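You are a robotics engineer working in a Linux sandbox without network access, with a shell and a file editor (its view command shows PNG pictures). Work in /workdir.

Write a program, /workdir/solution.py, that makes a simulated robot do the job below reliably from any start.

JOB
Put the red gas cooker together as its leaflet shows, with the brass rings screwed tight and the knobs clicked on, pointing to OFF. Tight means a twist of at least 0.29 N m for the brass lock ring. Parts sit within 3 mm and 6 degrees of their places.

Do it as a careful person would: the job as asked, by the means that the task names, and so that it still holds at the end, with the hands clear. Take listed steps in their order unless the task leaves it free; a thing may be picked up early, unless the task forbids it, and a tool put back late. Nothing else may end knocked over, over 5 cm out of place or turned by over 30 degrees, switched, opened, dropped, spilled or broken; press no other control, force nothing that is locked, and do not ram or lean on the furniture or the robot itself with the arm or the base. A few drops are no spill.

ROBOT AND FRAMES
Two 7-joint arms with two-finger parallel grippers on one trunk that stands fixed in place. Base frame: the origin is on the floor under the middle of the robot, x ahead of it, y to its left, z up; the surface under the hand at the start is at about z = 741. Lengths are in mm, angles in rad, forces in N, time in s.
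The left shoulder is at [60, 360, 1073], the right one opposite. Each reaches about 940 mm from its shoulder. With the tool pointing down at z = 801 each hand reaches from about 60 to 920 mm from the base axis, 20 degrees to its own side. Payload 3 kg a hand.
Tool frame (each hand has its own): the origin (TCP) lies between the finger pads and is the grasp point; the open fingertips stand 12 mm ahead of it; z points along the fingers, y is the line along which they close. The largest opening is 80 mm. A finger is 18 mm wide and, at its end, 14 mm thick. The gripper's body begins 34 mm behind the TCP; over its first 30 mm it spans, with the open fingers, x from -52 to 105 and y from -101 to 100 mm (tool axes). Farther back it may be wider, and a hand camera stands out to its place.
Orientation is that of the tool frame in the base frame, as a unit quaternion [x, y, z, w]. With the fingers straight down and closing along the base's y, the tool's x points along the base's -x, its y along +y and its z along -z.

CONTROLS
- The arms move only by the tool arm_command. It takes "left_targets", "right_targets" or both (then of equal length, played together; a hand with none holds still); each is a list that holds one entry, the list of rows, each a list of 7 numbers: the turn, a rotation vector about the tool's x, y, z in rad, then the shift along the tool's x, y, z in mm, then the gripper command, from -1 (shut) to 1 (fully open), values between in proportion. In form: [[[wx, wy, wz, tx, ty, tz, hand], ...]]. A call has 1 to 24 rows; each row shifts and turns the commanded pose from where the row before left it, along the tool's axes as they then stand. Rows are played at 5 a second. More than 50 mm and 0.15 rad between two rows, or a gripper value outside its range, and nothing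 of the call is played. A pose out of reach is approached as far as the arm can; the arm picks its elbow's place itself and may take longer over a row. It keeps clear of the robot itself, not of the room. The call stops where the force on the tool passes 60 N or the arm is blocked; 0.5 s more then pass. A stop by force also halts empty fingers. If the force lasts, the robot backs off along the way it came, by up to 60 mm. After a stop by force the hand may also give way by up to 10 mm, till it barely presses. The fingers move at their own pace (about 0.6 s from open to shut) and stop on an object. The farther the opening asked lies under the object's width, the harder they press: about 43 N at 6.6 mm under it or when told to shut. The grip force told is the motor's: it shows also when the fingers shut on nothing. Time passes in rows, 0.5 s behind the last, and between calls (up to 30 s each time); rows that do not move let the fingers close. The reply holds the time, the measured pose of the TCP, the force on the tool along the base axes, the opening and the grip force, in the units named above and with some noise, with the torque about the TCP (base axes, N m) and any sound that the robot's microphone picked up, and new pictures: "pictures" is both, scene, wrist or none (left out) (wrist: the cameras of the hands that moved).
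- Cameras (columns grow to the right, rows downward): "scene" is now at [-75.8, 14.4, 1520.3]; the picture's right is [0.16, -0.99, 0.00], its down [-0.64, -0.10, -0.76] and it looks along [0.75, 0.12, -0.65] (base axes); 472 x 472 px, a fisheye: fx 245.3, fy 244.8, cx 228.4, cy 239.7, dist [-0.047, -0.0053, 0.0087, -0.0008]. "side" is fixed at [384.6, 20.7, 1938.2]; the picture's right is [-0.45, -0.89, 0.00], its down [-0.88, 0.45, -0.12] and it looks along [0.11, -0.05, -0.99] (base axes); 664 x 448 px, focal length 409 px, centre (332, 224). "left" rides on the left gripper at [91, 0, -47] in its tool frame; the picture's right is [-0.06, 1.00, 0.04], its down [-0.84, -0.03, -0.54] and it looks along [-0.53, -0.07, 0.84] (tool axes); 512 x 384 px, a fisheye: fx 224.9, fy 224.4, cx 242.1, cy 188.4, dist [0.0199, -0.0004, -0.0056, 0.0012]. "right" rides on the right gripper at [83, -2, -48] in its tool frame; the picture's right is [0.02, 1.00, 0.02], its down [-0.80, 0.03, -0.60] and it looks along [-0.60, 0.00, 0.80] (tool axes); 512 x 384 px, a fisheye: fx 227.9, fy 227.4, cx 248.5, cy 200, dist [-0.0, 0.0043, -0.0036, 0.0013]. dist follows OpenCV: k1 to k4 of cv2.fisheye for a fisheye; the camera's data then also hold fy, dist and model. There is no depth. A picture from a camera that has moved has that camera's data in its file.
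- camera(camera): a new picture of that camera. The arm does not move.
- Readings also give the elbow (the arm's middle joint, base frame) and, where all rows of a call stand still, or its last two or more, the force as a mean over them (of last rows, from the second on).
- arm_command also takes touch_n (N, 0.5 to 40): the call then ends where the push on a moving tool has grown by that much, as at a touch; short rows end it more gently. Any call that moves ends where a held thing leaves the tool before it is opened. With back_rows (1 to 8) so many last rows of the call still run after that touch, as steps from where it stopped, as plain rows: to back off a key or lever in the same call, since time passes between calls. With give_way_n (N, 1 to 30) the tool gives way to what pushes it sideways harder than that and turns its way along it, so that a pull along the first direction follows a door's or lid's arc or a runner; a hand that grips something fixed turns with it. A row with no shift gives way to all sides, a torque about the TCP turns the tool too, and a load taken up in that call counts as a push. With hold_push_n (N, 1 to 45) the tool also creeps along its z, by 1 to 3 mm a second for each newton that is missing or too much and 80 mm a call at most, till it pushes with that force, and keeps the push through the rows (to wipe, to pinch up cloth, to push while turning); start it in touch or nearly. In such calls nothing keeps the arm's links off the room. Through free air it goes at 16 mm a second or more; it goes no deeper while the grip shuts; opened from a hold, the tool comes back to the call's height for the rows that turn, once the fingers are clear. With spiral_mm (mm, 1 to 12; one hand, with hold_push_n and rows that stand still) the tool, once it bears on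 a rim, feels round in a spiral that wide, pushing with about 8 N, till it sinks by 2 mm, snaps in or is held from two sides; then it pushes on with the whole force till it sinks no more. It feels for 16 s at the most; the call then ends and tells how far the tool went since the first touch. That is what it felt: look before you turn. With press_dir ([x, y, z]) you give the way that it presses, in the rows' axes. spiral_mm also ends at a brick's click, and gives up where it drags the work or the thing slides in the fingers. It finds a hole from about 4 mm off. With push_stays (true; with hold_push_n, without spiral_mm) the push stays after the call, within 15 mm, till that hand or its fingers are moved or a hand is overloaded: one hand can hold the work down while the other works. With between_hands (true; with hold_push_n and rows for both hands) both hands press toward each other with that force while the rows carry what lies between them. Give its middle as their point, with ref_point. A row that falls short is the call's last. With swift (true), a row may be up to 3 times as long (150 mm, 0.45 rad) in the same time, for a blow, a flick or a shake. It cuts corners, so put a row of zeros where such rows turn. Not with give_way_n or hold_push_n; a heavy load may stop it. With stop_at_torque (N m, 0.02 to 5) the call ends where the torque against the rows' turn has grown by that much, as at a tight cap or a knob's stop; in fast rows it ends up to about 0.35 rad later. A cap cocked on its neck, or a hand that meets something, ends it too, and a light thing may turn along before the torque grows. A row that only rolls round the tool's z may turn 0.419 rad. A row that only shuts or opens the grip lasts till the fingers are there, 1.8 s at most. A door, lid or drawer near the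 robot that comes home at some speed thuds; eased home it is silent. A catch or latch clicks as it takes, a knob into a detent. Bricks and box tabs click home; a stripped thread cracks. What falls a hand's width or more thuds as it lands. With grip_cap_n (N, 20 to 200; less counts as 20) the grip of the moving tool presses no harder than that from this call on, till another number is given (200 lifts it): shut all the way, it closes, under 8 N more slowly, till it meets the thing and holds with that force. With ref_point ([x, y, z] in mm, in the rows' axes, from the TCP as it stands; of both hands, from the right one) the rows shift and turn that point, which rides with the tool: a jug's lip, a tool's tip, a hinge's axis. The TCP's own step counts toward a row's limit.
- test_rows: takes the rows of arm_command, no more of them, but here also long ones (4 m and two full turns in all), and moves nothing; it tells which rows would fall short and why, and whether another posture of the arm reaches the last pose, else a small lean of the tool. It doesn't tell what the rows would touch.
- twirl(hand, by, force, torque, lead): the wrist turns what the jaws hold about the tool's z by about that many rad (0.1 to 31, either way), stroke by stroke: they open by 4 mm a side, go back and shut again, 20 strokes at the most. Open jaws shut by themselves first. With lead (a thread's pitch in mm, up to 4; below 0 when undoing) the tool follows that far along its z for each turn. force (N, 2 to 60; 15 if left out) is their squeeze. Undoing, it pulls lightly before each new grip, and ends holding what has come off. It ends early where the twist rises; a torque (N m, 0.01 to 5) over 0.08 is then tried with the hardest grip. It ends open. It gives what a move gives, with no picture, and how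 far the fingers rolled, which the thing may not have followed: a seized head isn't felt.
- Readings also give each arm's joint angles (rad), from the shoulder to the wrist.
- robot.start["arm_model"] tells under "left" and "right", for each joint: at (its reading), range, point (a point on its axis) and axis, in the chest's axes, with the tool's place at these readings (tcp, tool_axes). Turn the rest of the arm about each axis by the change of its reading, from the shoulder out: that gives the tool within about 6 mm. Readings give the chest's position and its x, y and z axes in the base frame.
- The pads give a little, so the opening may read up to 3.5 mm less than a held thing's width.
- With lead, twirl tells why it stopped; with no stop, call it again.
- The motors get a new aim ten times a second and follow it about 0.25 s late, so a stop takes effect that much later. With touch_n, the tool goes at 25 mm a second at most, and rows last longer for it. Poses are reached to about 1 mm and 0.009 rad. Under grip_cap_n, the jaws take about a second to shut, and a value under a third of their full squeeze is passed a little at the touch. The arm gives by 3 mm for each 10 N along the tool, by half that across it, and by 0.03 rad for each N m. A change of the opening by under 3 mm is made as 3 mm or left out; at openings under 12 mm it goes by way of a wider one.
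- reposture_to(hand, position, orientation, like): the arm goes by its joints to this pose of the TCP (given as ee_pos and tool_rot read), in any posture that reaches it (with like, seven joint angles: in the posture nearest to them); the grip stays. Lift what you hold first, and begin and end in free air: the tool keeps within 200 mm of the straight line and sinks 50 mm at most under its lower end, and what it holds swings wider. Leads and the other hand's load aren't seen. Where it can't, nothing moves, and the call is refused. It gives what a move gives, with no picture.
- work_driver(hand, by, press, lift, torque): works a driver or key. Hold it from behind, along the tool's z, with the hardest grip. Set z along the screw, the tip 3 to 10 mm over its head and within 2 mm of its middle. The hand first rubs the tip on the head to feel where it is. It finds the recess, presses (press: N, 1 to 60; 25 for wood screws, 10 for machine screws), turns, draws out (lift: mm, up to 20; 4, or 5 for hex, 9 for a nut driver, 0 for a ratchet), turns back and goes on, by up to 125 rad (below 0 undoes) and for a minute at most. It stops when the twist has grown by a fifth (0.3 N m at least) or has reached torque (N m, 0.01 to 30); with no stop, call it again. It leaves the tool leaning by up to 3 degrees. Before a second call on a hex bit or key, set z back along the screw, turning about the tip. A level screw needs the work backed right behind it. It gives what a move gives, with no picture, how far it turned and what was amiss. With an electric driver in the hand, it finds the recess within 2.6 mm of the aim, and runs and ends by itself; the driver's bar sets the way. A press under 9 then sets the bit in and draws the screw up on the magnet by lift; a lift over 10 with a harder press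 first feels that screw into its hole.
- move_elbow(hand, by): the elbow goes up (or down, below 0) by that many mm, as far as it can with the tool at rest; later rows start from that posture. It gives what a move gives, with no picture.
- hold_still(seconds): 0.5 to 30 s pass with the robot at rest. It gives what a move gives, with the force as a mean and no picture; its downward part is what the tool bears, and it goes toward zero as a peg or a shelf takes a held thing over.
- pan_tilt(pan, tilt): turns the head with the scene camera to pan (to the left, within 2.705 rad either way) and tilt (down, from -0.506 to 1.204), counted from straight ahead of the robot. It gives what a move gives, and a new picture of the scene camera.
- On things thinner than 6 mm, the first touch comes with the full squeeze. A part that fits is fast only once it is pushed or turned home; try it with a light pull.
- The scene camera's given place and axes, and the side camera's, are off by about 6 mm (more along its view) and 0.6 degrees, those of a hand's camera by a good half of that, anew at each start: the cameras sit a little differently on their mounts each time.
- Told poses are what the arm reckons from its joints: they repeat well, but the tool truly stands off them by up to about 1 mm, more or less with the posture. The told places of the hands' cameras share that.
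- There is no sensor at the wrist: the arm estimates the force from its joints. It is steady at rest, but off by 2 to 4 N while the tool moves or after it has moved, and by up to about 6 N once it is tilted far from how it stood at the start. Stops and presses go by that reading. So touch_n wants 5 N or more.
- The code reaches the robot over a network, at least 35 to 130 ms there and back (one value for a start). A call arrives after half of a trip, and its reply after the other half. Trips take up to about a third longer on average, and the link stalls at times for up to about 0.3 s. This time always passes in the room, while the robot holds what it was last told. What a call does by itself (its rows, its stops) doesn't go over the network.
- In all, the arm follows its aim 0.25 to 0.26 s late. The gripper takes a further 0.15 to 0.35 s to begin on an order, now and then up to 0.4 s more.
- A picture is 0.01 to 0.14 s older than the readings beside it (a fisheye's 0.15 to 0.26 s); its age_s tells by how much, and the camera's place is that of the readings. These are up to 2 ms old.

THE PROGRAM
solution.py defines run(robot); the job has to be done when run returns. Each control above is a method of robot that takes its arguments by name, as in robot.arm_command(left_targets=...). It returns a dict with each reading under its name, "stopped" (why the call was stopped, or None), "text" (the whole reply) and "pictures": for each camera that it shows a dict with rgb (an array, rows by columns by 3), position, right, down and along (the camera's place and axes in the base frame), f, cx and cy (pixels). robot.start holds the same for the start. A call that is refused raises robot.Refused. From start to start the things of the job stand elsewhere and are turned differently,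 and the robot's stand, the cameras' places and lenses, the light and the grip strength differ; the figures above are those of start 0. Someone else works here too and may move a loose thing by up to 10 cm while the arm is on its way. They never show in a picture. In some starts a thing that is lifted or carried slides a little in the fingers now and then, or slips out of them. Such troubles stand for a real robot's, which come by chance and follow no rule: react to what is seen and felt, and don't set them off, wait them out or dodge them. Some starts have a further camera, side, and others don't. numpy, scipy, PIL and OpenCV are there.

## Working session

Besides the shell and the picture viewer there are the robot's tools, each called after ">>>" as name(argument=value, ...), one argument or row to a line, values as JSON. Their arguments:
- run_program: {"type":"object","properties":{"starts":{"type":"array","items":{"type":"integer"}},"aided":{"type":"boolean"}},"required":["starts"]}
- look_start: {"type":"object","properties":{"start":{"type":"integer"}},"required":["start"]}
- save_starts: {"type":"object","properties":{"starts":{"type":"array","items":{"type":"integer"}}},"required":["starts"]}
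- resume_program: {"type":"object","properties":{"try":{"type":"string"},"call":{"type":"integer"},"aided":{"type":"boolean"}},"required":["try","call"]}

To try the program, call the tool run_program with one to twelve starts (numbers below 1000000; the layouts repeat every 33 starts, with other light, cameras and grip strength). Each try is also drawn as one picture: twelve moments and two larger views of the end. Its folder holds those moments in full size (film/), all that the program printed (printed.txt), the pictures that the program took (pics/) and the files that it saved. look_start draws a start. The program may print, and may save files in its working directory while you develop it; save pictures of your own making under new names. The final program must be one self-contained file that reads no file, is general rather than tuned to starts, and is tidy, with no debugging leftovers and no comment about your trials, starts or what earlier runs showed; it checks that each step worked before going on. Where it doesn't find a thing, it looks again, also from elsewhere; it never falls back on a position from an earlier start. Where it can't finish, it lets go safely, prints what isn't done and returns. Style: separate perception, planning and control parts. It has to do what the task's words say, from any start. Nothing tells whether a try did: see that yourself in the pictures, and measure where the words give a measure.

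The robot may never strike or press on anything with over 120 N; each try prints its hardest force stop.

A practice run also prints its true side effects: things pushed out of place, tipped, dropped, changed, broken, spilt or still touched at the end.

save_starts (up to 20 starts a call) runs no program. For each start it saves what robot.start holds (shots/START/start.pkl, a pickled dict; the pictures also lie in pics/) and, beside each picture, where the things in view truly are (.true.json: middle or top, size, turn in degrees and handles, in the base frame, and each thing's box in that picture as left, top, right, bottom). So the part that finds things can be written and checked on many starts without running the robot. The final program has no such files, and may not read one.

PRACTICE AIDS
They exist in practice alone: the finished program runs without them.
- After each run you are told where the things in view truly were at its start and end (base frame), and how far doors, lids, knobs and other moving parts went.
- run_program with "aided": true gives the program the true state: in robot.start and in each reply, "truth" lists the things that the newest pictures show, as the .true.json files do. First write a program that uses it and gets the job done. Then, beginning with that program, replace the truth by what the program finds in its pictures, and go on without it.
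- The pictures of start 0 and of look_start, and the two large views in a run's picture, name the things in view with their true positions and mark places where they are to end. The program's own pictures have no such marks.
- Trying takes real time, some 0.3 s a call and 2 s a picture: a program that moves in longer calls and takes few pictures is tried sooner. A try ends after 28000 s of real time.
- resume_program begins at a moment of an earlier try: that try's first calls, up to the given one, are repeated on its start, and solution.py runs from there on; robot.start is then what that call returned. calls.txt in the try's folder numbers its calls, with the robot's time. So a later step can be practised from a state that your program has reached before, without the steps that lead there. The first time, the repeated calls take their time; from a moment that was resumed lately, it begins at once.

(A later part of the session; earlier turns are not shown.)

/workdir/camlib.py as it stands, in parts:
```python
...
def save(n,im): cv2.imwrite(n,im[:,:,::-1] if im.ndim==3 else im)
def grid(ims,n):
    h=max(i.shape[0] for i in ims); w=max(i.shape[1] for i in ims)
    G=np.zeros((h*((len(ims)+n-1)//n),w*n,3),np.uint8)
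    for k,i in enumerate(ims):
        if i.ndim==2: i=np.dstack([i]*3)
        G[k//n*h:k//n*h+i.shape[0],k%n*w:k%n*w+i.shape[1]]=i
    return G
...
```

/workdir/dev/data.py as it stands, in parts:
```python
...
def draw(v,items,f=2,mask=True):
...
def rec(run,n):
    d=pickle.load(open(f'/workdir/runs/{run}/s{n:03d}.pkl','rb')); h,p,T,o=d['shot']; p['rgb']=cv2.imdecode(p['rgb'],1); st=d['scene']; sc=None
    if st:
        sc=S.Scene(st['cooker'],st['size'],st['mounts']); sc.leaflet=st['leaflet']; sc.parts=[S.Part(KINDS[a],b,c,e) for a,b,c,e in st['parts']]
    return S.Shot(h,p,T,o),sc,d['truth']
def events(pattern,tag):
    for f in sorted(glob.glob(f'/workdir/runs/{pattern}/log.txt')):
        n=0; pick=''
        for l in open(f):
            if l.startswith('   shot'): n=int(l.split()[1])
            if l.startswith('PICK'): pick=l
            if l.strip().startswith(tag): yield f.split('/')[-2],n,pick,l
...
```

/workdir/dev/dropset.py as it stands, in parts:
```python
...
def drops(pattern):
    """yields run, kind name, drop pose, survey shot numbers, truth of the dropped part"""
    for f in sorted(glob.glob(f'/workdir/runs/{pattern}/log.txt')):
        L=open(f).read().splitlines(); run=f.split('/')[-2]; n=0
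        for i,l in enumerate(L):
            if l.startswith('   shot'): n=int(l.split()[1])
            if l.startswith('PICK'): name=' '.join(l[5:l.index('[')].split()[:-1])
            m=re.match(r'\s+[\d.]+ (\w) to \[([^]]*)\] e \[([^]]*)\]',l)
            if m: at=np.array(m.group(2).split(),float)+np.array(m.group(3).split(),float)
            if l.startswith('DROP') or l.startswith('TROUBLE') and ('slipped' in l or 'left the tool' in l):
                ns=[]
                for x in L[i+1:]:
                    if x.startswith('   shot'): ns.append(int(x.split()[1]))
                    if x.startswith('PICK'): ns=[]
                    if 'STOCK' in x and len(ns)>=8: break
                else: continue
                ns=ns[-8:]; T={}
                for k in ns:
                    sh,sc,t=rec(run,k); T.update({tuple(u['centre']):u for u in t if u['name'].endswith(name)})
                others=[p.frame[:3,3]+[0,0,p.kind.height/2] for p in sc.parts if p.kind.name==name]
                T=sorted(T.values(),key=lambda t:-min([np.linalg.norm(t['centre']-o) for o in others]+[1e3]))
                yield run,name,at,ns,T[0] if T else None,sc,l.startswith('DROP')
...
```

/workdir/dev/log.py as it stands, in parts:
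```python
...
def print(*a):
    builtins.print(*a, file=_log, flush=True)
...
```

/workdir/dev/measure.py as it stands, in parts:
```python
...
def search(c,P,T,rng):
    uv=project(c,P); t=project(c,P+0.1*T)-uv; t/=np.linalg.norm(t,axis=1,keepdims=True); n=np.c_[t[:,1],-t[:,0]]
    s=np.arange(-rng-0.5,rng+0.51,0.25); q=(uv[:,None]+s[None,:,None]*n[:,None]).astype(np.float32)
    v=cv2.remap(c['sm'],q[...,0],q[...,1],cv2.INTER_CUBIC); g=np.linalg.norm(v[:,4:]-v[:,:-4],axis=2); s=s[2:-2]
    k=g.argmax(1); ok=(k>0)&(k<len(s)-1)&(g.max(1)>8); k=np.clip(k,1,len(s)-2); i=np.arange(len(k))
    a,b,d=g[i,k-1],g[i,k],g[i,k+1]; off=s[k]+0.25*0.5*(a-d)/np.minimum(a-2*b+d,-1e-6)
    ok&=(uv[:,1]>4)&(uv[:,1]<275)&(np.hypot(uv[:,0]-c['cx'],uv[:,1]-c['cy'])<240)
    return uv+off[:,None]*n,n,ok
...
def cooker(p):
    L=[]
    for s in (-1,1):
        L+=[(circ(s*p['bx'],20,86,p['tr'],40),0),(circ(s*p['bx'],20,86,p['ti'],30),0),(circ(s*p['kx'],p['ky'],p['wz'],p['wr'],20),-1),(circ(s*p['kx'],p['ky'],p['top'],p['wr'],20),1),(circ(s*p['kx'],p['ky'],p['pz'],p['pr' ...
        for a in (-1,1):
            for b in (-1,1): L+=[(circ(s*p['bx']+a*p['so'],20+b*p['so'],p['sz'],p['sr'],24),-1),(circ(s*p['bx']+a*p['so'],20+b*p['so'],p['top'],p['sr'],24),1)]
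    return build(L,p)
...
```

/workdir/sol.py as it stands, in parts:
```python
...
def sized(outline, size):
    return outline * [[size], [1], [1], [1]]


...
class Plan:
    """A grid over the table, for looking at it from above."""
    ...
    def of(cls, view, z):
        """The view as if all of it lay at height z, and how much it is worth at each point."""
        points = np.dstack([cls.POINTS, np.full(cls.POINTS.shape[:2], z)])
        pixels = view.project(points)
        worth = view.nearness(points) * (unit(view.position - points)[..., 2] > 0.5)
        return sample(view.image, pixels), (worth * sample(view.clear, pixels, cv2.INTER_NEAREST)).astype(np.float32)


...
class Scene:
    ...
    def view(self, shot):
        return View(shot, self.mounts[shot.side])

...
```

```bash
cd /workdir && awk '/^PICK small burner/{f=1} f&&/SEAT/{print; exit}' runs/025_start62/log.txt; echo; awk '/shot 25$/{f=1} /shot 26$/{f=0} /shot 29$/{f=1} /shot 30$/{f=0} f' runs/025_start61/log.txt | grep -E "stop_at|shot" | cut -c1-215 | sed "s/stopped in row/SR/; s/(.* hand)//; s/'stop_at_torque'://"; echo; awk '/shot 51$/{f=1} /shot 53$/{f=0} f' runs/025_start54/log.txt | cut -c1-175; grep -h SEAT runs/025*/log.txt | grep cover | cut -c1-120
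```

```text
  SEAT small burner cover right [0.69] [2.1 -0.3 -0.0 0.0 0.0 -0.0] TRUE d[7.4 1.3 -3.1] yaw -37.0 tilt 12

   shot 25
   186.9 r to [771.5 -149.6 824.7 -140.1 -0.2 0.2] e [0.6 0.9 6.8 -0.2 -0.2 0.0] F [0.0 0.9 7.8] Tz -0.11 w 45.4/0 { 0.36}  
   200.2 r to [771.1 -149.1 825.1 -140.6 0.4 -0.2] e [1.0 0.1 6.8 0.2 -0.1 0.0] F [-4.1 -2.5 9.4] Tz -0.15 w 45.1/0 { 0.36}  
   213.9 r to [771.2 -149.2 822.8 -140.1 0.0 -0.0] e [0.7 0.4 7.2 0.3 -0.1 0.0] F [-1.9 -1.5 8.8] Tz -0.01 w 45.4/0 { 0.36}  
   227.3 r to [771.2 -149.3 823.1 -139.8 -0.3 0.0] e [1.3 0.7 6.7 -0.1 -0.2 0.1] F [-0.9 0.0 8.8] Tz -0.01 w 45.4/0 { 0.36}  
   241.5 r to [771.3 -149.4 821.6 -140.4 0.2 0.2] e [0.6 0.0 6.1 0.2 -0.1 -0.0] F [-0.2 -3.2 4.6] Tz -0.09 w 45.4/0 { 0.36}  
   256.5 r to [771.0 -148.7 821.0 -140.0 0.0 0.1] e [0.8 -0.4 6.8 0.0 -0.1 0.0] F [-1.7 -2.1 7.2] Tz -0.07 w 45.4/0 { 0.36}  
   270.4 r to [771.3 -149.5 821.5 -140.5 0.3 -0.3] e [1.2 -0.1 6.7 0.2 -0.0 0.0] F [-3.8 -0.6 7.0] Tz -0.1 w 45.1/0 { 0.36}  
   284.3 r to [771.1 -150.3 819.2 -139.9 -0.3 0.1] e [2.3 1.5 6.7 0.0 -0.3 0.1] F [3.3 0.9 6.8] Tz -0.04 w 45.4/0 { 0.36}  
   296.4 r to [771.5 -150.1 819.7 -140.2 0.3 -0.1] e [0.8 0.1 7.6 71.6 -0.1 0.0] F [1.0 1.4 -0.8] Tz -0.09 w 45.1/0 { 0.36}  SR 12 : the torque grew by the amount asked; the 
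   305.9 r to [771.7 -150.1 816.9 -25.2 -0.0 -0.1] e [0.3 0.6 7.4 31.2 0.2 -0.0] F [0.5 -0.4 -0.8] Tz -0.27 w 46.7/0 { 0.52}  SR 4 : the torque grew by the amount asked; the 
   shot 29
   357.4 l to [817.9 33.6 825.7 -30.1 30.1 -0.1] e [-0.1 -1.2 6.9 -0.0 0.3 0.0] F [-1.5 -2.1 9.9] Tz 0.1 w 45.4/0 { 0.36}  
   366.4 l to [816.7 33.4 825.7 -30.1 29.7 0.1] e [0.5 -0.8 6.8 0.1 0.4 0.0] F [-3.0 -2.1 10.7] Tz 0.05 w 45.4/0 { 0.36}  
   375.7 l to [817.5 34.2 825.8 -29.8 30.3 0.2] e [0.5 -1.6 6.8 -0.0 0.1 -0.0] F [-3.4 -2.1 11.0] Tz -0.01 w 45.1/0 { 0.36}  
   384.9 l to [817.3 34.3 824.3 -29.8 30.2 -0.2] e [0.4 -1.6 6.9 0.1 -0.2 -0.3] F [-2.2 -0.6 10.1] Tz 0.03 w 45.1/0 { 0.36}  
   394.2 l to [817.9 33.7 824.0 -29.7 29.8 -0.2] e [-0.1 -1.5 6.8 0.1 0.0 0.0] F [1.7 -2.0 7.8] Tz -0.09 w 45.1/0 { 0.36}  
   403.4 l to [817.3 33.8 824.0 -30.2 29.7 0.1] e [0.5 -1.8 7.3 -0.1 0.2 -0.1] F [-3.9 -0.2 11.9] Tz 0.13 w 45.1/0 { 0.36}  
   412.2 l to [817.3 34.2 824.6 -29.6 30.2 -0.1] e [0.3 -2.2 6.7 0.1 0.2 -0.1] F [-2.9 -2.2 10.9] Tz 0.1 w 45.1/0 { 0.36}  
   421.1 l to [817.6 33.9 823.1 -30.1 29.9 -0.2] e [0.4 -2.1 7.0 0.0 0.2 -0.1] F [-0.2 -3.7 8.1] Tz 0.08 w 45.1/0 { 0.36}  
   430.3 l to [818.1 33.7 823.5 -29.7 30.3 -0.0] e [0.5 -2.1 6.6 0.2 -0.0 -0.1] F [-2.2 -2.8 10.4] Tz 0.04 w 45.1/0 { 0.36}  
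   439.6 l to [816.8 33.4 822.1 -30.0 29.6 0.2] e [0.6 -0.7 7.0 -0.0 0.0 -0.1] F [-4.3 -0.5 9.3] Tz 0.03 w 45.1/0 { 0.36}  
   448.6 l to [817.2 33.5 823.5 -29.8 30.2 -0.1] e [0.9 -1.0 6.6 -0.1 0.3 -0.0] F [-2.3 0.2 10.9] Tz -0.14 w 45.1/0 { 0.36}  
   457.7 l to [818.5 34.9 822.0 -30.0 30.0 -0.1] e [-0.3 -2.7 6.4 0.0 0.1 -0.1] F [-1.8 -4.7 10.1] Tz 0.14 w 45.1/0 { 0.36}  
   466.8 l to [817.9 33.6 820.7 -30.0 30.0 0.4] e [-0.1 -1.3 7.2 -0.2 0.2 -0.0] F [-2.0 -1.0 11.7] Tz 0.03 w 45.1/0 { 0.36}  
   476.3 l to [816.8 33.6 821.7 -30.0 30.0 0.0] e [0.2 -0.5 6.8 -0.2 0.0 -0.1] F [-3.5 -1.8 11.8] Tz -0.04 w 45.1/0 { 0.36}  
   485.3 l to [817.6 34.2 821.3 -29.8 30.0 -0.3] e [0.2 -1.6 6.8 -0.0 0.1 0.1] F [-3.0 -4.2 11.1] Tz 0.1 w 45.1/0 { 0.36}  
   494.2 l to [817.9 34.4 820.8 -30.0 29.9 0.2] e [0.4 -1.9 6.7 -0.0 0.1 0.1] F [-2.7 -2.5 11.1] Tz 0.07 w 45.1/0 { 0.36}  
   504.9 l to [817.2 33.5 820.3 -29.8 30.2 0.3] e [0.4 -0.5 6.9 -0.1 0.5 -0.0] F [-1.9 -0.7 9.7] Tz 0.11 w 45.1/0 { 0.36}  
   515.6 l to [816.8 34.6 819.9 -30.0 30.0 -0.4] e [1.1 -1.3 6.9 0.3 0.3 0.1] F [1.1 -0.6 10.3] Tz -0.24 w 45.1/0 { 0.36}  
   526.2 l to [818.7 34.2 820.1 -29.9 30.1 0.3] e [0.4 -1.7 6.6 0.2 0.3 -0.1] F [-2.4 -2.2 11.8] Tz -0.07 w 45.1/0 { 0.36}  
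   536.5 l to [816.7 33.6 819.6 -29.6 29.8 -0.2] e [0.5 -0.5 6.8 -0.1 0.1 -0.0] F [-2.8 0.4 12.2] Tz 0.01 w 45.1/0 { 0.36}  
   546.9 l to [817.9 33.9 818.3 -30.0 30.0 -0.1] e [0.3 -1.5 7.4 0.1 0.3 -0.1] F [-0.6 -2.2 10.0] Tz -0.07 w 45.1/0 { 0.36}  
   555.4 l to [816.9 33.6 820.0 -30.0 30.0 -0.1] e [0.3 -0.9 7.2 41.9 0.1 -0.1] F [0.5 1.0 1.1] Tz -0.19 w 45.1/0 { 0.36}  SR 6 : the torque grew by the amount asked; the comm
   568.5 l to [817.9 33.8 817.8 -4.3 30.1 0.0] e [0.7 -0.1 5.8 0.1 0.2 0.2] F [-1.5 -3.4 9.5] Tz 0.64 w 45.4/0 { 0.52}  
   576.2 l to [817.7 34.0 818.5 -30.2 29.8 -0.1] e [0.6 -0.4 6.8 53.3 0.3 0.1] F [-1.5 1.4 0.1] Tz 0.1 w 45.4/0 { 0.36}  SR 3 : the torque grew by the amount asked; the comman
   583.4 l to [817.5 33.7 817.7 -4.7 30.1 0.0] e [0.6 -1.1 6.5 26.9 0.0 -0.3] F [-3.3 0.2 0.8] Tz -0.29 w 45.1/0 { 0.52}  SR 8 : the torque grew by the amount asked; the comma

   shot 51
  PART pot stand True [0.78] [-0.2 0.4 -0.1 0.0 -0.0 -0.1] -34.4 TRUE d[-0.2 0.5 0.1] yaw 11.0 tilt 0
   727.5 l to [859.3 329.5 831.3 145.6 -25.0 -0.0] e [-0.4 -0.6 -0.1 -0.0 0.3 0.1] F [-0.6 -0.6 0.5] Tz -0.2 w 25.6/26   
   729.5 l to [859.3 329.5 810.1 145.6 -25.0 -0.0] e [0.1 0.6 0.2 -0.0 -0.5 0.1] F [-0.7 0.2 -0.2] Tz -0.15 w 25.6/26 {'touch_n': 8}  
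   731.2 l to [859.3 329.5 810.1 145.6 -25.0 -0.0] e [0.0 0.5 0.2 -0.1 -0.5 -0.0] F [-0.3 0.3 -0.3] Tz -0.13 w 6.3/0 {'grip_cap_n': 26}  
   732.0 l to [859.3 329.5 810.1 145.6 -25.0 -0.0] e [0.0 0.5 0.2 -0.1 -0.5 -0.0] F [-0.3 0.5 -0.3] Tz -0.16 w 6.3/0 {'grip_cap_n': 200}  
   733.4 l to [859.3 329.5 840.1 145.6 -25.0 -0.0] e [-0.1 1.1 -0.0 0.0 -0.0 0.1] F [-0.9 0.4 -6.3] Tz -0.24 w 6.3/0   
   737.2 l to [787.8 106.1 895.0 134.9 -25.0 0.0] e [0.3 0.1 2.4 0.2 -1.0 0.1] F [1.3 0.4 -1.0] Tz -0.06 w 6.3/0  q[-0.3 1.0 0.8 1.5 -0.7 0.5 -0.1] 
   shot 52
  HELD [0.19, 0.48] [-14.8 0.1 -10.5 0.2 13.0 -0.1] tilt 12.0 TRUE d[3.9 -4.2 -21.2] yaw -1.0 tilt 12
  COOKER False [0.24, 0.44] [-0.0 0.0 0.0 -0.0 0.0 0.0]
TROUBLE the cooker is not where it was
Trouble: the cooker is not where it was.
   738.5 l to [788.1 106.2 897.4 135.0 -26.0 0.1] e [-0.7 -0.2 -0.5 -0.0 0.0 -0.4] F [1.3 0.2 -1.2] Tz -0.21 w 6.3/0  q[-0.3 1.0 0.8 1.6 -0.7 0.5 -0.1] 
   740.2 l to [788.1 106.2 927.4 135.0 -26.0 0.1] e [-0.8 -0.1 -2.1 -0.1 0.7 -0.2] F [0.4 -0.1 -5.4] Tz -0.13 w 6.3/0   
   744.0 l to [859.3 329.5 855.1 145.6 -25.0 -0.0] e [0.4 0.3 0.1 0.2 0.0 0.3] F [0.6 0.8 -5.0] Tz -0.33 w 6.3/0  q[-0.5 1.1 0.8 1.3 -0.6 0.6 -0.3] 
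   745.3 l to [859.7 329.8 742.8 145.8 -25.0 0.3] e [0.5 0.1 109.0 -0.1 -0.3 -0.1] F [0.9 1.5 -4.8] Tz -0.28 w 6.3/0 {'touch_n': 8}  stopped in row 3 (left hand): the force on
   746.4 l to [860.2 329.9 851.8 145.7 -25.3 0.2] e [-0.1 -0.3 1.2 0.0 0.1 0.0] F [1.6 1.2 0.0] Tz -0.33 w 18.3/18 {'grip_cap_n': 200}  
   748.4 l to [860.2 329.9 901.8 145.7 -25.3 0.2] e [-0.1 -0.6 1.2 0.1 0.2 0.1] F [0.2 0.0 -0.7] Tz -0.33 w 18.3/18   
   753.2 l to [500.0 445.0 1000.0 180.0 0.0 0.0] e [0.5 -0.9 3.6 -0.3 0.2 0.0] F [1.0 1.0 -0.9] Tz -0.11 w 80.0/80  q[-1.2 -0.4 1.0 2.5 0.4 0.9 -0.5] 
  SEAT large burner cover left [0.81] [0.6 0.2 0.2 -0.0 0.1 0.0] TRUE d[0.5 -0.5 -0.7] yaw 207.0 tilt 0
  SEAT small burner cover right [0.81] [-0.1 -0.8 -0.1 0.0 -0.0 -0.0] TRUE d[0.2 -0.2 -0.6] yaw 52.0 tilt 0
  SEAT small burner cover right [0.75] [0.1 0.6 -0.1 0.0 0.0 -0.0] TRUE d[0.4 0.7 -0.8] yaw 66.0 tilt 0
  SEAT large burner cover left [0.83] [0.8 -0.7 0.1 0.1 0.0 0.0] TRUE d[0.3 -0.6 -0.8] yaw 175.0 tilt 0
  SEAT large burner cover left [0.82] [0.5 -0.5 0.2 0.0 -0.0 0.0] TRUE d[0.9 -0.7 -0.7] yaw 206.0 tilt 0
  SEAT small burner cover right [0.76] [0.1 0.2 0.1 -0.0 0.0 0.0] TRUE d[0.7 -0.2 -1.0] yaw -82.0 tilt 0
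  SEAT large burner cover left [0.8] [-0.3 -0.1 -0.0 0.0 -0.0 0.0] TRUE d[-0.2 -0.4 -0.4] yaw 5.0 tilt 0
  SEAT small burner cover right [0.76] [-0.3 0.8 -0.1 -0.0 -0.0 -0.0] TRUE d[0.4 0.9 -0.3] yaw 203.0 tilt 0
  SEAT large burner cover left [0.84] [-0.2 0.0 0.1 0.0 0.0 0.0] TRUE d[-0.3 0.2 0.8] yaw -14.0 tilt 0
  SEAT small burner cover right [0.8] [-0.2 -0.2 -0.1 -0.0 0.0 -0.0] TRUE d[-0.3 0.1 0.6] yaw 70.0 tilt 0
  SEAT large burner cover left [0.75] [0.0 0.3 0.1 -0.0 -0.0 0.0] TRUE d[-0.1 -0.0 -0.7] yaw 191.0 tilt 0
  SEAT small burner cover right [0.8] [-0.1 -0.2 -0.1 -0.0 -0.0 -0.0] TRUE d[0.1 0.3 -0.6] yaw -44.0 tilt 0
  SEAT large burner cover left [0.82] [0.1 -0.0 0.1 0.0 0.0 0.0] TRUE d[-0.7 1.6 -0.4] yaw -78.0 tilt 0
  SEAT small burner cover right [0.8] [0.1 0.1 -0.1 -0.0 -0.1 -0.0] TRUE d[0.4 1.5 -0.5] yaw -79.0 tilt 0
  SEAT large burner cover left [0.79] [-0.4 -0.4 0.2 0.0 0.0 0.0] TRUE d[-0.6 -0.3 0.0] yaw -89.0 tilt 0
  SEAT small burner cover right [0.69] [2.1 -0.3 -0.0 0.0 0.0 -0.0] TRUE d[7.4 1.3 -3.1] yaw -37.0 tilt 12
  SEAT large burner cover left [0.81] [0.7 -0.2 0.1 -0.0 0.0 0.0] TRUE d[1.4 -0.1 -0.6] yaw 168.0 tilt 0
  SEAT small burner cover right [0.75] [0.6 0.6 0.1 0.0 0.0 0.0] TRUE d[0.7 -0.3 -0.9] yaw 210.0 tilt 0
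  SEAT large burner cover left [0.77] [0.5 0.2 -0.0 -0.0 -0.0 -0.0] TRUE d[0.9 0.2 -0.4] yaw 33.0 tilt 0
  SEAT small burner cover right [0.73] [-0.5 0.3 -0.1 0.0 -0.1 -0.0] TRUE d[0.1 0.3 -0.4] yaw -50.0 tilt 0
  SEAT large burner cover left [0.82] [0.6 0.1 0.2 0.0 0.1 0.0] TRUE d[0.6 0.1 -0.2] yaw 269.0 tilt 0
  SEAT small burner cover right [0.84] [-0.3 0.2 -0.2 -0.0 -0.1 -0.0] TRUE d[0.7 0.5 -0.4] yaw 253.0 tilt 0
```

```bash
cd /workdir/dev && cat > /tmp/c.py <<'E'
import sys; sys.path.insert(0,'/workdir/dev')
from data import *
ims=[]
for run,n in (('025_start62',40),('025_start62',43),('025_start54',52),('025_start54',63)):
    sh,sc,T=rec(run,n); v=sc.view(sh)
    ims.append(draw(v,[(S.sized(S.SOCKET_OUTLINE,sc.size),sc.cooker)],2,False)[:700,100:900])
save('/tmp/c.png',cv2.resize(grid(ims,2),None,fx=.8,fy=.8))
E
python /tmp/c.py
```

```text
(no output)
```

View /tmp/c.png

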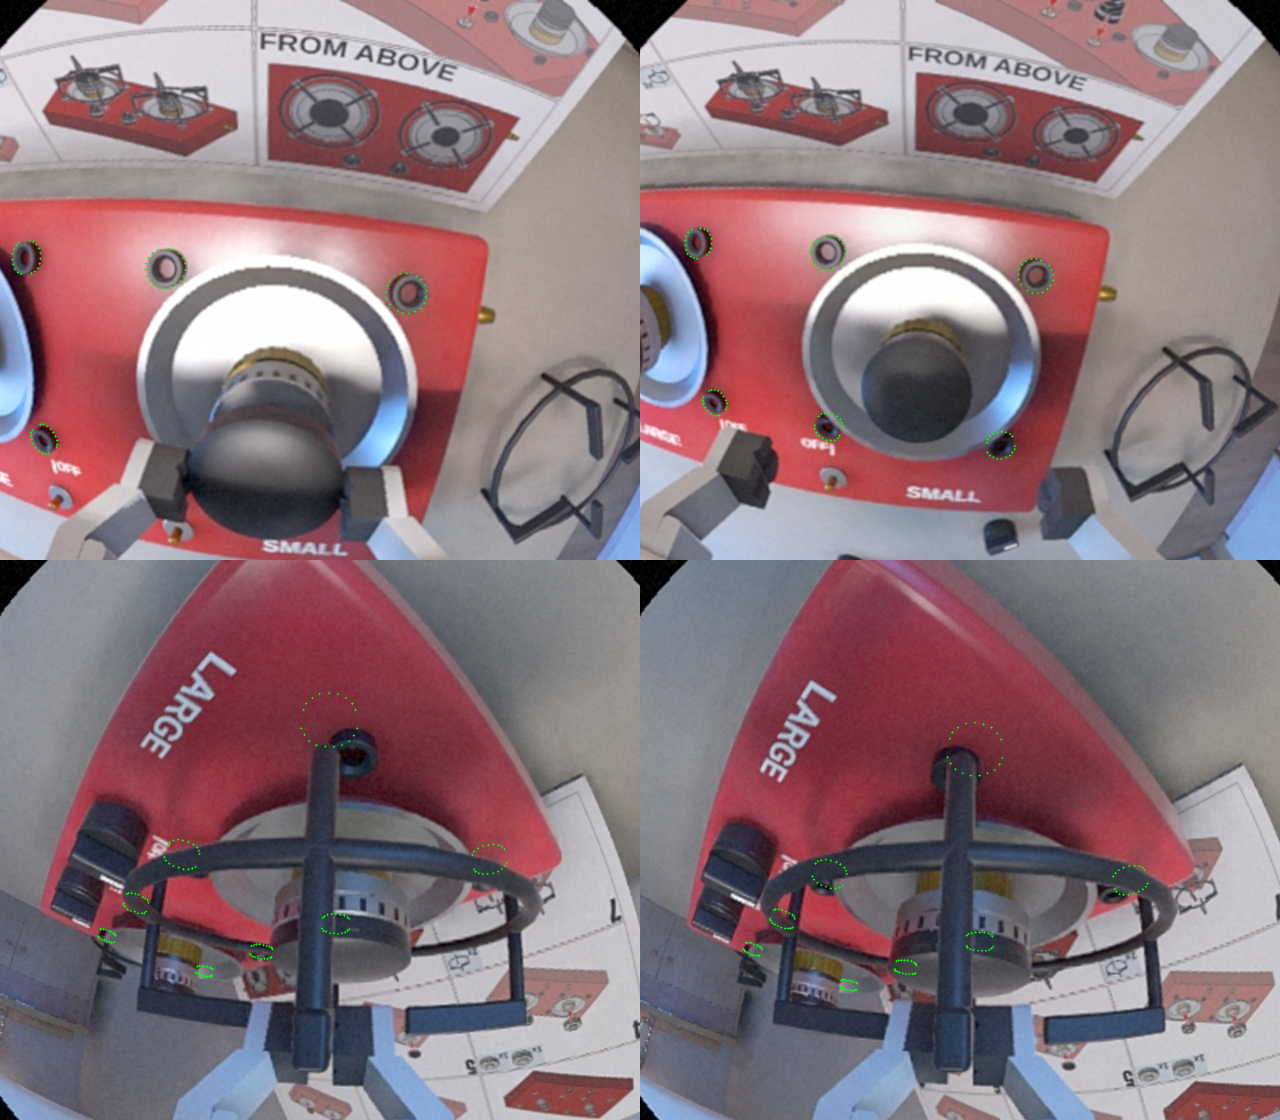

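```bash
cd /workdir/dev && cat > held.py <<'E'
from data import *
import re
last=None
for run,n,pick,l in events(sys.argv[1],'HELD'):
    a=[np.array(x.replace(',',' ').split(),float) for x in re.findall(r'\[([^]]*)\]',l)]
    name=pick[5:pick.index('[')].split()[-2]; lean=float(re.findall(r'\[([^]]*)\]',pick)[0].split()[4])
    if len(a)<3: print(run,n,name,l.strip()); continue
    if abs(a[1]).max()>2.6 or abs(a[2]).max()>2.2: print(run[:3]+run[-2:],n,name,'L%d'%lean,a[0],a[1][[0,1,2,4]],'T'+l.split('tilt')[1].split()[0],'err',a[2],'T'+l.split()[-1])
E
python held.py '02[135]_*' | sed 's/  */ /g; s/\[ /[/g; s/ \]/]/g'; cd ..; grep -h -E "0.52|0.45\}" runs/025*/log.txt | grep stop_at | sed 's/.* e \[\([^]]*\)\] F \[\([^]]*\)\] \(Tz [^ ]*\).*}\(.\{0,18\}\).*/\1 \3 \4/' | awk '{printf "%s/%s%s ", $4,$6,$7?"":"NOSTOP"}'
```

```text
02135 16 bowl L0 [0.6 0.62] [0.3 -0.9 -2.9 2.3] T2.4 err [0.4 -1.2 -4.8] T2
02135 20 bowl L0 [0.58 0.61] [0. 0. -2.8 2.2] T2.2 err [2.1 0.3 -3.8] T2
02135 21 bowl L0 [0.62 0.62] [-1.1 -0.9 -0.1 -1.2] T1.2 err [2.9 1.2 -0.7] T0
02135 22 bowl L0 [0.55 0.57] [-0.2 -1.6 -2.6 2.2] T2.4 err [-2.2 -0.5 -4.6] T2
02135 24 bowl L0 [0.58 0.6] [0.2 0.1 -2.6 1.6] T1.5 err [1. 0.1 -3.1] T2
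02136 20 bowl L0 [0.66 0.64] [0.4 1.2 -2.2 1.8] T1.6 err [0.4 0.7 -3.3] T1
02137 16 bowl L0 [0.69 0.68] [0.4 0.2 -2.3 2.2] T2.5 err [0.3 -1.1 -2.6] T2
02137 20 bowl L0 [0.69 0.7] [0.6 0.8 -4.3 3.1] T2.9 err [1.6 -0.8 -3.6] T3
02139 16 bowl L0 [0.73] [0.8 1. -3. 1.7] T1.8 err [1.1 -0.6 -2.9] T2
02139 20 bowl L0 [0.7] [0.3 0.5 -2.9 1.7] T2.1 err [1.7 -0.2 -3.3] T2
02140 16 bowl L0 [0.78] [1.2 1.7 -3.3 3.3] T3.4 err [-0.7 -0.2 -5.3] T3
02140 18 bowl L0 [0.78] [1.1 1.1 -3.1 3.] T3.1 err [-1.1 -0.4 -5.] T2
02140 20 bowl L0 [0.77] [1.2 1.1 -3. 2.7] T2.8 err [-1. -0.1 -4.1] T2
02140 22 bowl L0 [0.77] [1.2 0.9 -3.8 3.7] T3.7 err [-0.7 0.3 -5.5] T3
02140 24 bowl L0 [0.78] [1. 0.7 -4.4 4.] T4.1 err [-0.9 0.7 -5.4] T3
02140 27 bowl L0 [0.66 0.68] [-0.2 0.5 -3.3 2.2] T2.4 err [2. -1. -4.] T2
02140 39 bowl L0 [0.64 0.66] [0.7 0.2 -3.2 2.8] T2.7 err [0.2 -1.9 -3.3] T2
02151 16 bowl L0 [0.12 0.5] [-1. -3. -6.6 4.5] T5.1 err [3.1 1.1 -10.1] T6
02151 20 bowl L0 [0.68 0.72] [1.2 1.4 -3. 2.8] T3.0 err [1.2 0.1 -3.2] T2
02335 20 bowl L0 [0.76] [-0.6 0.2 0.7 -0.6] T2.3 err [0.4 -0.6 -2.8] T2
02336 24 ring L22 [0.53 0.81] [-0.4 0.2 -6.4 1.7] T1.4 err [0.3 -0.5 -1.8] T2
02336 25 ring L22 [0.51 0.82] [0. -0.1 -6.6 1.3] T0.2 err [-0.6 0.4 -1.5] T1
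02336 45 cover L22 [0.62 0.7] [0.9 0.1 -0.3 -0.2] T0.2 err [-0.6 -0.3 -2.8] T3
02336 56 knob L0 [0.43 0.66] [1.3 0.2 -3.3 1.2] T1.2 err [-1.7 -0.2 0.8] T0
02336 57 knob L0 [0.37 0.65] [1.1 -0.1 -3.6 0.6] T0.7 err [-0.9 0.3 0.7] T1
02336 64 stand L12 [0.49 0.7] [-8.6 0.1 -4.5 7.9] T7.5 err [2.1 2.8 -12.8] T7
02336 65 stand L12 [0.48 0.76] [-7.9 -0.1 -4.3 7.6] T7.6 err [2.9 2.3 -13.9] T8
023_start37 24 ring HELD [0.08, 0.36] False TRUE d[-2.7 -1.1 -30.6] yaw 214.0 tilt 0
02337 74 stand L22 [0.54 0.8] [-7.8 -0.3 -5. 8.2] T8.4 err [3. 2.5 -15.2] T8
02337 78 stand L22 [0.79] [-2.3 -0.2 -2.1 3.3] T3.4 err [1.2 0.9 -5.4] T3
02337 85 stand L22 [0.73] [0.3 0.3 -0.3 0.7] T0.2 err [-0.5 -0.7 -2.3] T1
02337 89 stand L22 [0.75] [0. -0. 0.1 0.3] T0.6 err [-1. -0.8 -2.7] T1
02340 59 stand L-25 [0.54 0.63] [-4.5 0. -1.5 2.9] T2.7 err [0.5 0.3 -10.1] T4
02340 60 stand L-25 [0.54 0.58] [-2.7 -0.8 -2. 2.6] T0.2 err [-1.4 -1.5 -4.9] T2
02351 34 spreader L38 [0.42 0.38] [2.5 0.1 0.1 -2.2] T2.4 err [0.5 0.3 -29.4] T0
02545 16 bowl L0 [0.76] [0.1 -0.7 1.8 -1.5] T1.8 err [-0. -1.2 -3.4] T2
02545 39 cover L22 [0.76] [0.6 0. -0.4 -0.1] T0.4 err [0.3 0.5 -2.4] T2
02545 43 knob L0 [0.66 0.87] [-1.1 -0.2 -4.6 -0.7] T1.7 err [0.9 -0.5 0.2] T1
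02554 16 bowl L0 [0.66 0.77] [0.2 -1.4 0.8 -0.8] T2.3 err [-0.3 -0. -3.6] T2
02554 35 spreader L22 [0.77] [0.1 0.1 -0.3 -2.8] T3.2 err [-0. 0.1 0.3] T3
02554 36 spreader L22 [0.76] [-0.4 0.1 -0.3 -2.9] T0.2 err [1.1 -0.2 1.5] T0
02554 52 stand L-25 [0.19 0.48] [-14.8 0.1 -10.5 13.] T12.0 err [3.9 -4.2 -21.2] T12
02554 62 stand L-12 [0.34 0.6] [-10.4 -0. -9.6 12.8] T12.3 err [1.3 -1.7 -21.1] T12
02554 63 stand L-12 [0.27 0.43] [-16.8 -0.1 -18.5 16.3] T4.2 err [-5.3 5.5 -16.1] T10
02554 77 stand L22 [0.39 0.74] [-10.5 0. -6. 9.4] T9.2 err [3.1 -4.2 -22.5] T10
02554 87 stand L-12 [0.4 0.71] [-10.4 -0.4 -6.4 9.7] T10.0 err [3.1 4.5 -17.3] T9
02554 97 stand L22 [0.41 0.72] [-10.7 -0. -2.4 7.9] T7.6 err [2.1 -3.1 -19.4] T8
02554 98 stand L22 [0.11 0.64] [-23.1 -0.5 -5.9 16.7] T9.0 err [2.4 -4.6 -21.5] T9
02556 16 bowl L0 [0.82] [-0.2 -1.6 0.3 -0.2] T0.9 err [-0.6 0.1 -2.3] T1
02556 20 bowl L0 [0.76] [-0.4 2.9 1.7 -1.3] T1.3 err [-0.2 -0. -2.8] T1
02556 21 bowl L0 [0.78] [-0.1 3.1 1.3 -1.5] T0.3 err [-0.4 -0.3 -1.2] T0
02557 41 cover L22 [0.59 0.71] [-3.6 0. -1.5 -8.1] T7.9 err [3.3 -0.7 1.6] T0
02557 42 cover L22 [0.73] [-0.2 0.1 0.2 0.4] T8.5 err [1. -0.4 -4.7] T8
02560 20 bowl L0 [0.8] [-0.4 -1.5 -0.5 0.9] T1.5 err [0.8 0.3 -2.4] T1
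02560 43 knob L12 [0.66 0.73] [1.2 0.5 0.1 -0.9] T1.3 err [-2.4 -0.1 0.3] T1
02561 19 bowl L0 [0.75] [-0.4 2.8 0. -0.5] T0.3 err [0.2 -0.5 0.1] T0
02561 20 bowl L0 [0.74] [0.1 2.8 -0.2 -0.5] T0.6 err [-0. -0.7 -0.7] T0
02561 23 ring L22 [0.79] [0.6 -0.2 -2.8 0.2] T0.4 err [-0.8 -0.6 -2.6] T1
02562 19 bowl L0 [0.84] [-0.1 -2.7 0.5 -0.3] T1.3 err [0.2 -0.3 -2.1] T1
02562 40 cover L22 [0.66 0.81] [-4.7 -0.2 -2.8 -7.3] T7.1 err [5.8 0.8 2.5] T0
02562 41 cover L22 [0.76] [0.3 -0.4 -0.3 -0.1] T7.2 err [0.8 1.4 -3.6] T7
02562 42 cover L22 [0.61 0.8] [-4.9 -0.2 -3.1 -7.] T6.8 err [5.8 0.8 2.9] T0
02563 17 bowl L0 [0.79] [-0.1 1.7 1.4 -1.5] T2.0 err [-1. 0.9 -3.4] T2
02564 16 bowl L0 [0.81] [-0.9 -1.4 -0.3 0.7] T0.8 err [0.9 -0.6 -2.4] T1
02565 16 bowl L0 [0.76] [-0.8 1.4 1.8 -2.4] T2.7 err [0.5 -0.1 -3.7] T2
02565 20 bowl L0 [0.74] [-0.7 2.8 0.7 -1.] T1.2 err [-0. 0.4 -0.6] T1
02565 21 bowl L0 [0.74] [-0.3 2.8 0.8 -1.1] T0.1 err [0.1 0.2 0.2] T0
28.0/-0.1 0.1/0.0 32.1/0.1 31.4/-0.2 26.8/-0.0 33.5/-0.1 32.7/-0.1 30.1/-0.1 34.4/-0.3 -0.0/0.3 0.1/-0.1 8.9/0.2 0.0/0.2 1.2/0.1 34.0/-0.1 29.9/-0.3 10.9/-0.1 -0.3/0.2 10.9/-0.1 24.2/0.2 0.4/0.0 24.8/0.1 31.2/-0.0 0.1/0.2 26.9/-0.3 -0.2/0.3 0.5/-0.1 34.7/0.2 16.8/0.2 31.8/0.1 31.6/0.0 0.1/-0.1 30.3/-0.0 15.9/0.0 33.1/0.0 33.9/0.0 
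```

```bash
cd /workdir/dev && cat > ring2.py <<'E'
import glob,sys,re
for f in sorted(glob.glob(f'/workdir/runs/{sys.argv[1]}/log.txt')):
    out=[];on=False
    for l in open(f):
        m=re.search(r"e \[([^]]*)\] F \[([^]]*)\] Tz (\S+).*stop_at_torque': ([\d.]+)\}(.*)",l)
        if m:
            on=True
            if 'stopped' in m.group(5) or m.group(4)!='0.36': out.append(f"{m.group(4)[1:]}:{'S%.0f'%float(m.group(1).split()[3]) if 'stopped' in m.group(5) else 'no'+m.group(3)}")
        elif on and 'COOKER' in l: out.append('yaw'+(l.split()[-1][:-1] if 'True' in l else '?')); 
        elif on and 'SEAT' in l: out.append('dz'+re.findall(r'\[([^]]*)\]',l)[-1].split()[2]+' |'); on=False
    print(f.split('/')[-2][4:],' '.join(out))
E
python ring2.py '025_*'; cat > /tmp/c.py <<'E'
import sys; sys.path.insert(0,'/workdir/dev')
from data import *
ims=[]
for run,n in (('025_start61',32),('025_start54',99)):
    sc=rec(run,n)[1]; V=[sc.view(rec(run,n+i)[0]) for i in range(8)]
    votes,total=0,1e-6
    for view in V:
        image, worth = S.Plan.of(view, sc.cooker[2,3])
        red, green, blue = np.moveaxis(image, 2, 0)
        votes, total = votes + worth * ((red > 1.8 * green + 8) & (red > 1.2 * blue)), total + worth
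    ims.append(np.dstack([(255*votes/total).astype(np.uint8)]*3))
save('/tmp/c.png',grid(ims,2))
E
python /tmp/c.py
```

```text
start45 .36:S54 .52:S28 yaw0.0 dz0.2 | .36:S27 .52:no0.04 .36:S31 .52:S32 yaw0.2 dz-0.7 |
start54 .36:S56 .52:S31 yaw0.6 dz0.2 | .36:S23 .52:S27 yaw0.5 dz0.2 |
start56 .36:S18 .52:S34 yaw0.2 dz-0.6 | .36:S19 .52:S33 yaw-0.1 dz0.0 |
start57 .36:S4 .52:S30 yaw-0.3 dz-0.0 | .36:S72 .52:S34 yaw-0.0 dz1.2 |
start58 .36:S8 .52:no0.26 .36:S50 .52:no0.32 .36:S49 .45:S9 yaw0.1 dz1.2 | .36:S129 .52:no0.2 .36:S3 .52:no0.44 .36:S89 .45:S34 yaw-0.3 dz0.9 |
start59 .36:S56 .52:S30 yaw-0.1 dz0.0 | .36:S70 .52:S11 yaw-0.2 dz0.0 |
start60 .36:S125 .52:no-0.19 .36:S11 .52:S24 yaw-0.0 dz0.5 | .36:S88 .52:no-0.13 .36:S22 .52:S25 yaw-0.2 dz0.5 |
start61 .36:S72 .52:S31 yaw-4.5 dz-0.1 | .36:S42 .52:no0.64 .36:S53 .52:S27 yaw? dz-0.3 |
start62 .36:S-0 .52:no0.21 .36:S3 .52:no0.09 .36:S31 .45:S35 yaw-0.0 dz0.8 | .36:S12 .52:S17 yaw0.1 dz1.0 |
start63 .36:S73 .52:S32 yaw-0.4 dz-0.2 | .36:S40 .52:S32 yaw0.2 dz0.3 |
start64 .36:S82 .52:no0.2 .36:S35 .52:S30 yaw-0.7 dz-0.2 | .36:S74 .52:S16 yaw0.2 dz-0.3 |
start65 .36:S61 .52:S33 yaw-0.1 dz0.0 | .36:S38 .52:S34 yaw-0.2 dz-0.2 |
```

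View /tmp/c.png

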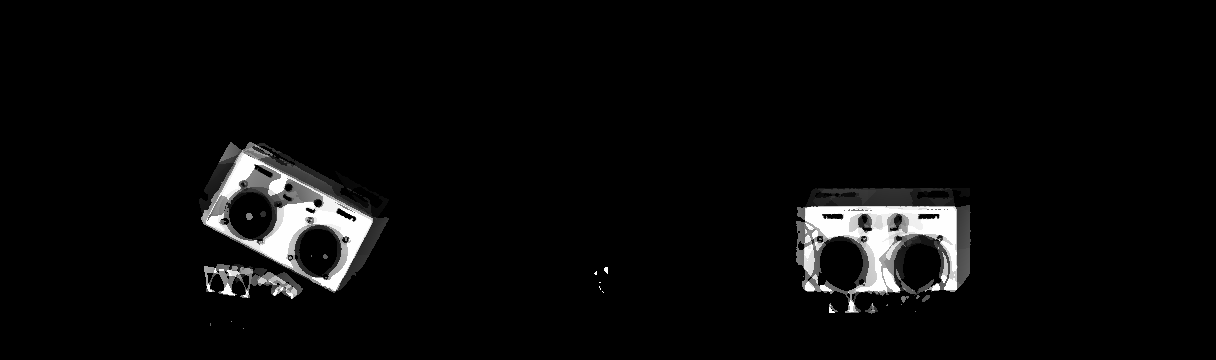

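```bash
cd /workdir; cat > dev/ring3.py <<'E'
import glob,sys,re
for f in sorted(glob.glob(f'/workdir/runs/{sys.argv[1]}/log.txt')):
    tot=0;az=None;out=[];tz=[];size=0
    for l in open(f):
        if 'STOCK' in l: size=float(l.split('size')[1].split()[0])
        m=re.search(r"to \[([^]]*)\] e \[([^]]*)\] F \[([^]]*)\] Tz (\S+)(.*)",l)
        if m:
            a=float(m.group(1).split()[3])+float(m.group(2).split()[3]); t=float(m.group(4))
            if 'stop_at' in l:
                tot+=az-a; lean=m.group(1).split()[4]
                if 'stopped' in l: out.append(f'S{tot:.0f}')
                else: tz.append(round(t-t0,2))
            az=a;t0=t
        elif tot and 'SEAT' in l: print(f.split('/')[-2][9:],size,'lean',lean,out,'dTz',max(tz),tz[-4:]); tot=0;out=[];tz=[]
E
python dev/ring3.py '025_*'
```

```text
45 0.997 lean 0.2 ['S1055', 'S1061'] dTz 0.15 [-0.15, 0.15, 0.08, -0.03]
45 0.997 lean 22.1 ['S812', 'S1056', 'S1058'] dTz 0.19 [-0.24, 0.08, 0.03, -0.11]
54 1.07 lean 22.0 ['S994', 'S997'] dTz 0.35 [0.17, 0.13, 0.2, 0.2]
54 1.07 lean 0.1 ['S997', 'S1005'] dTz 0.15 [0.15, 0.06, -0.08, -0.09]
56 1.057 lean -0.2 ['S1150', 'S1152'] dTz 0.17 [0.06, -0.03, -0.04, -0.09]
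56 1.057 lean -0.1 ['S1148', 'S1151'] dTz 0.23 [0.02, 0.01, 0.23, 0.05]
57 0.974 lean 38.2 ['S1133', 'S1139'] dTz 0.02 [-0.22, -0.16, -0.06, -0.21]
57 0.974 lean 22.1 ['S1126', 'S1126'] dTz 0.31 [-0.06, -0.2, -0.1, 0.31]
58 0.941 lean 29.9 ['S1194', 'S1300', 'S1345', 'S1371'] dTz 0.36 [0.36, 0.03, 0.17, 0.25]
58 0.941 lean -0.1 ['S470', 'S1311', 'S1347', 'S1348'] dTz 0.25 [-0.19, 0.25, -0.06, 0.13]
59 1.029 lean -0.0 ['S1262', 'S1267'] dTz 0.14 [0.14, 0.05, 0.02, 0.07]
59 1.029 lean -0.1 ['S1248', 'S1273'] dTz 0.25 [0.13, 0.16, -0.01, -0.25]
60 1.018 lean 0.2 ['S624', 'S1157', 'S1168'] dTz 0.17 [-0.05, 0.01, 0.04, -0.03]
60 1.018 lean 0.2 ['S212', 'S1152', 'S1162'] dTz 0.26 [-0.02, 0.2, -0.11, 0.26]
61 1.046 lean -0.0 ['S1278', 'S1281'] dTz 0.08 [-0.05, 0.01, 0.06, 0.08]
61 1.046 lean 30.1 ['S1277', 'S1318', 'S1326'] dTz 0.45 [-0.36, -0.37, -0.26, 0.45]
62 1.038 lean 37.9 ['S480', 'S993', 'S1176', 'S1177'] dTz 0.38 [0.05, 0.08, 0.15, 0.2]
62 1.038 lean 21.8 ['S1188', 'S1206'] dTz 0.13 [0.13, -0.11, 0.08, -0.22]
63 1.054 lean -0.1 ['S1186', 'S1189'] dTz 0.16 [-0.05, 0.16, 0.05, -0.09]
63 1.054 lean -0.1 ['S1188', 'S1191'] dTz 0.12 [0.01, -0.01, 0.12, -0.02]
64 0.99 lean -0.0 ['S668', 'S1027', 'S1031'] dTz 0.13 [0.09, 0.13, -0.25, -0.11]
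64 0.99 lean -0.1 ['S1034', 'S1053'] dTz 0.29 [0.07, -0.06, 0.05, 0.29]
65 1.053 lean 22.1 ['S913', 'S915'] dTz 0.28 [-0.13, -0.1, 0.11, -0.06]
65 1.053 lean 0.2 ['S920', 'S921'] dTz 0.11 [-0.02, 0.09, 0.06, 0.01]
```

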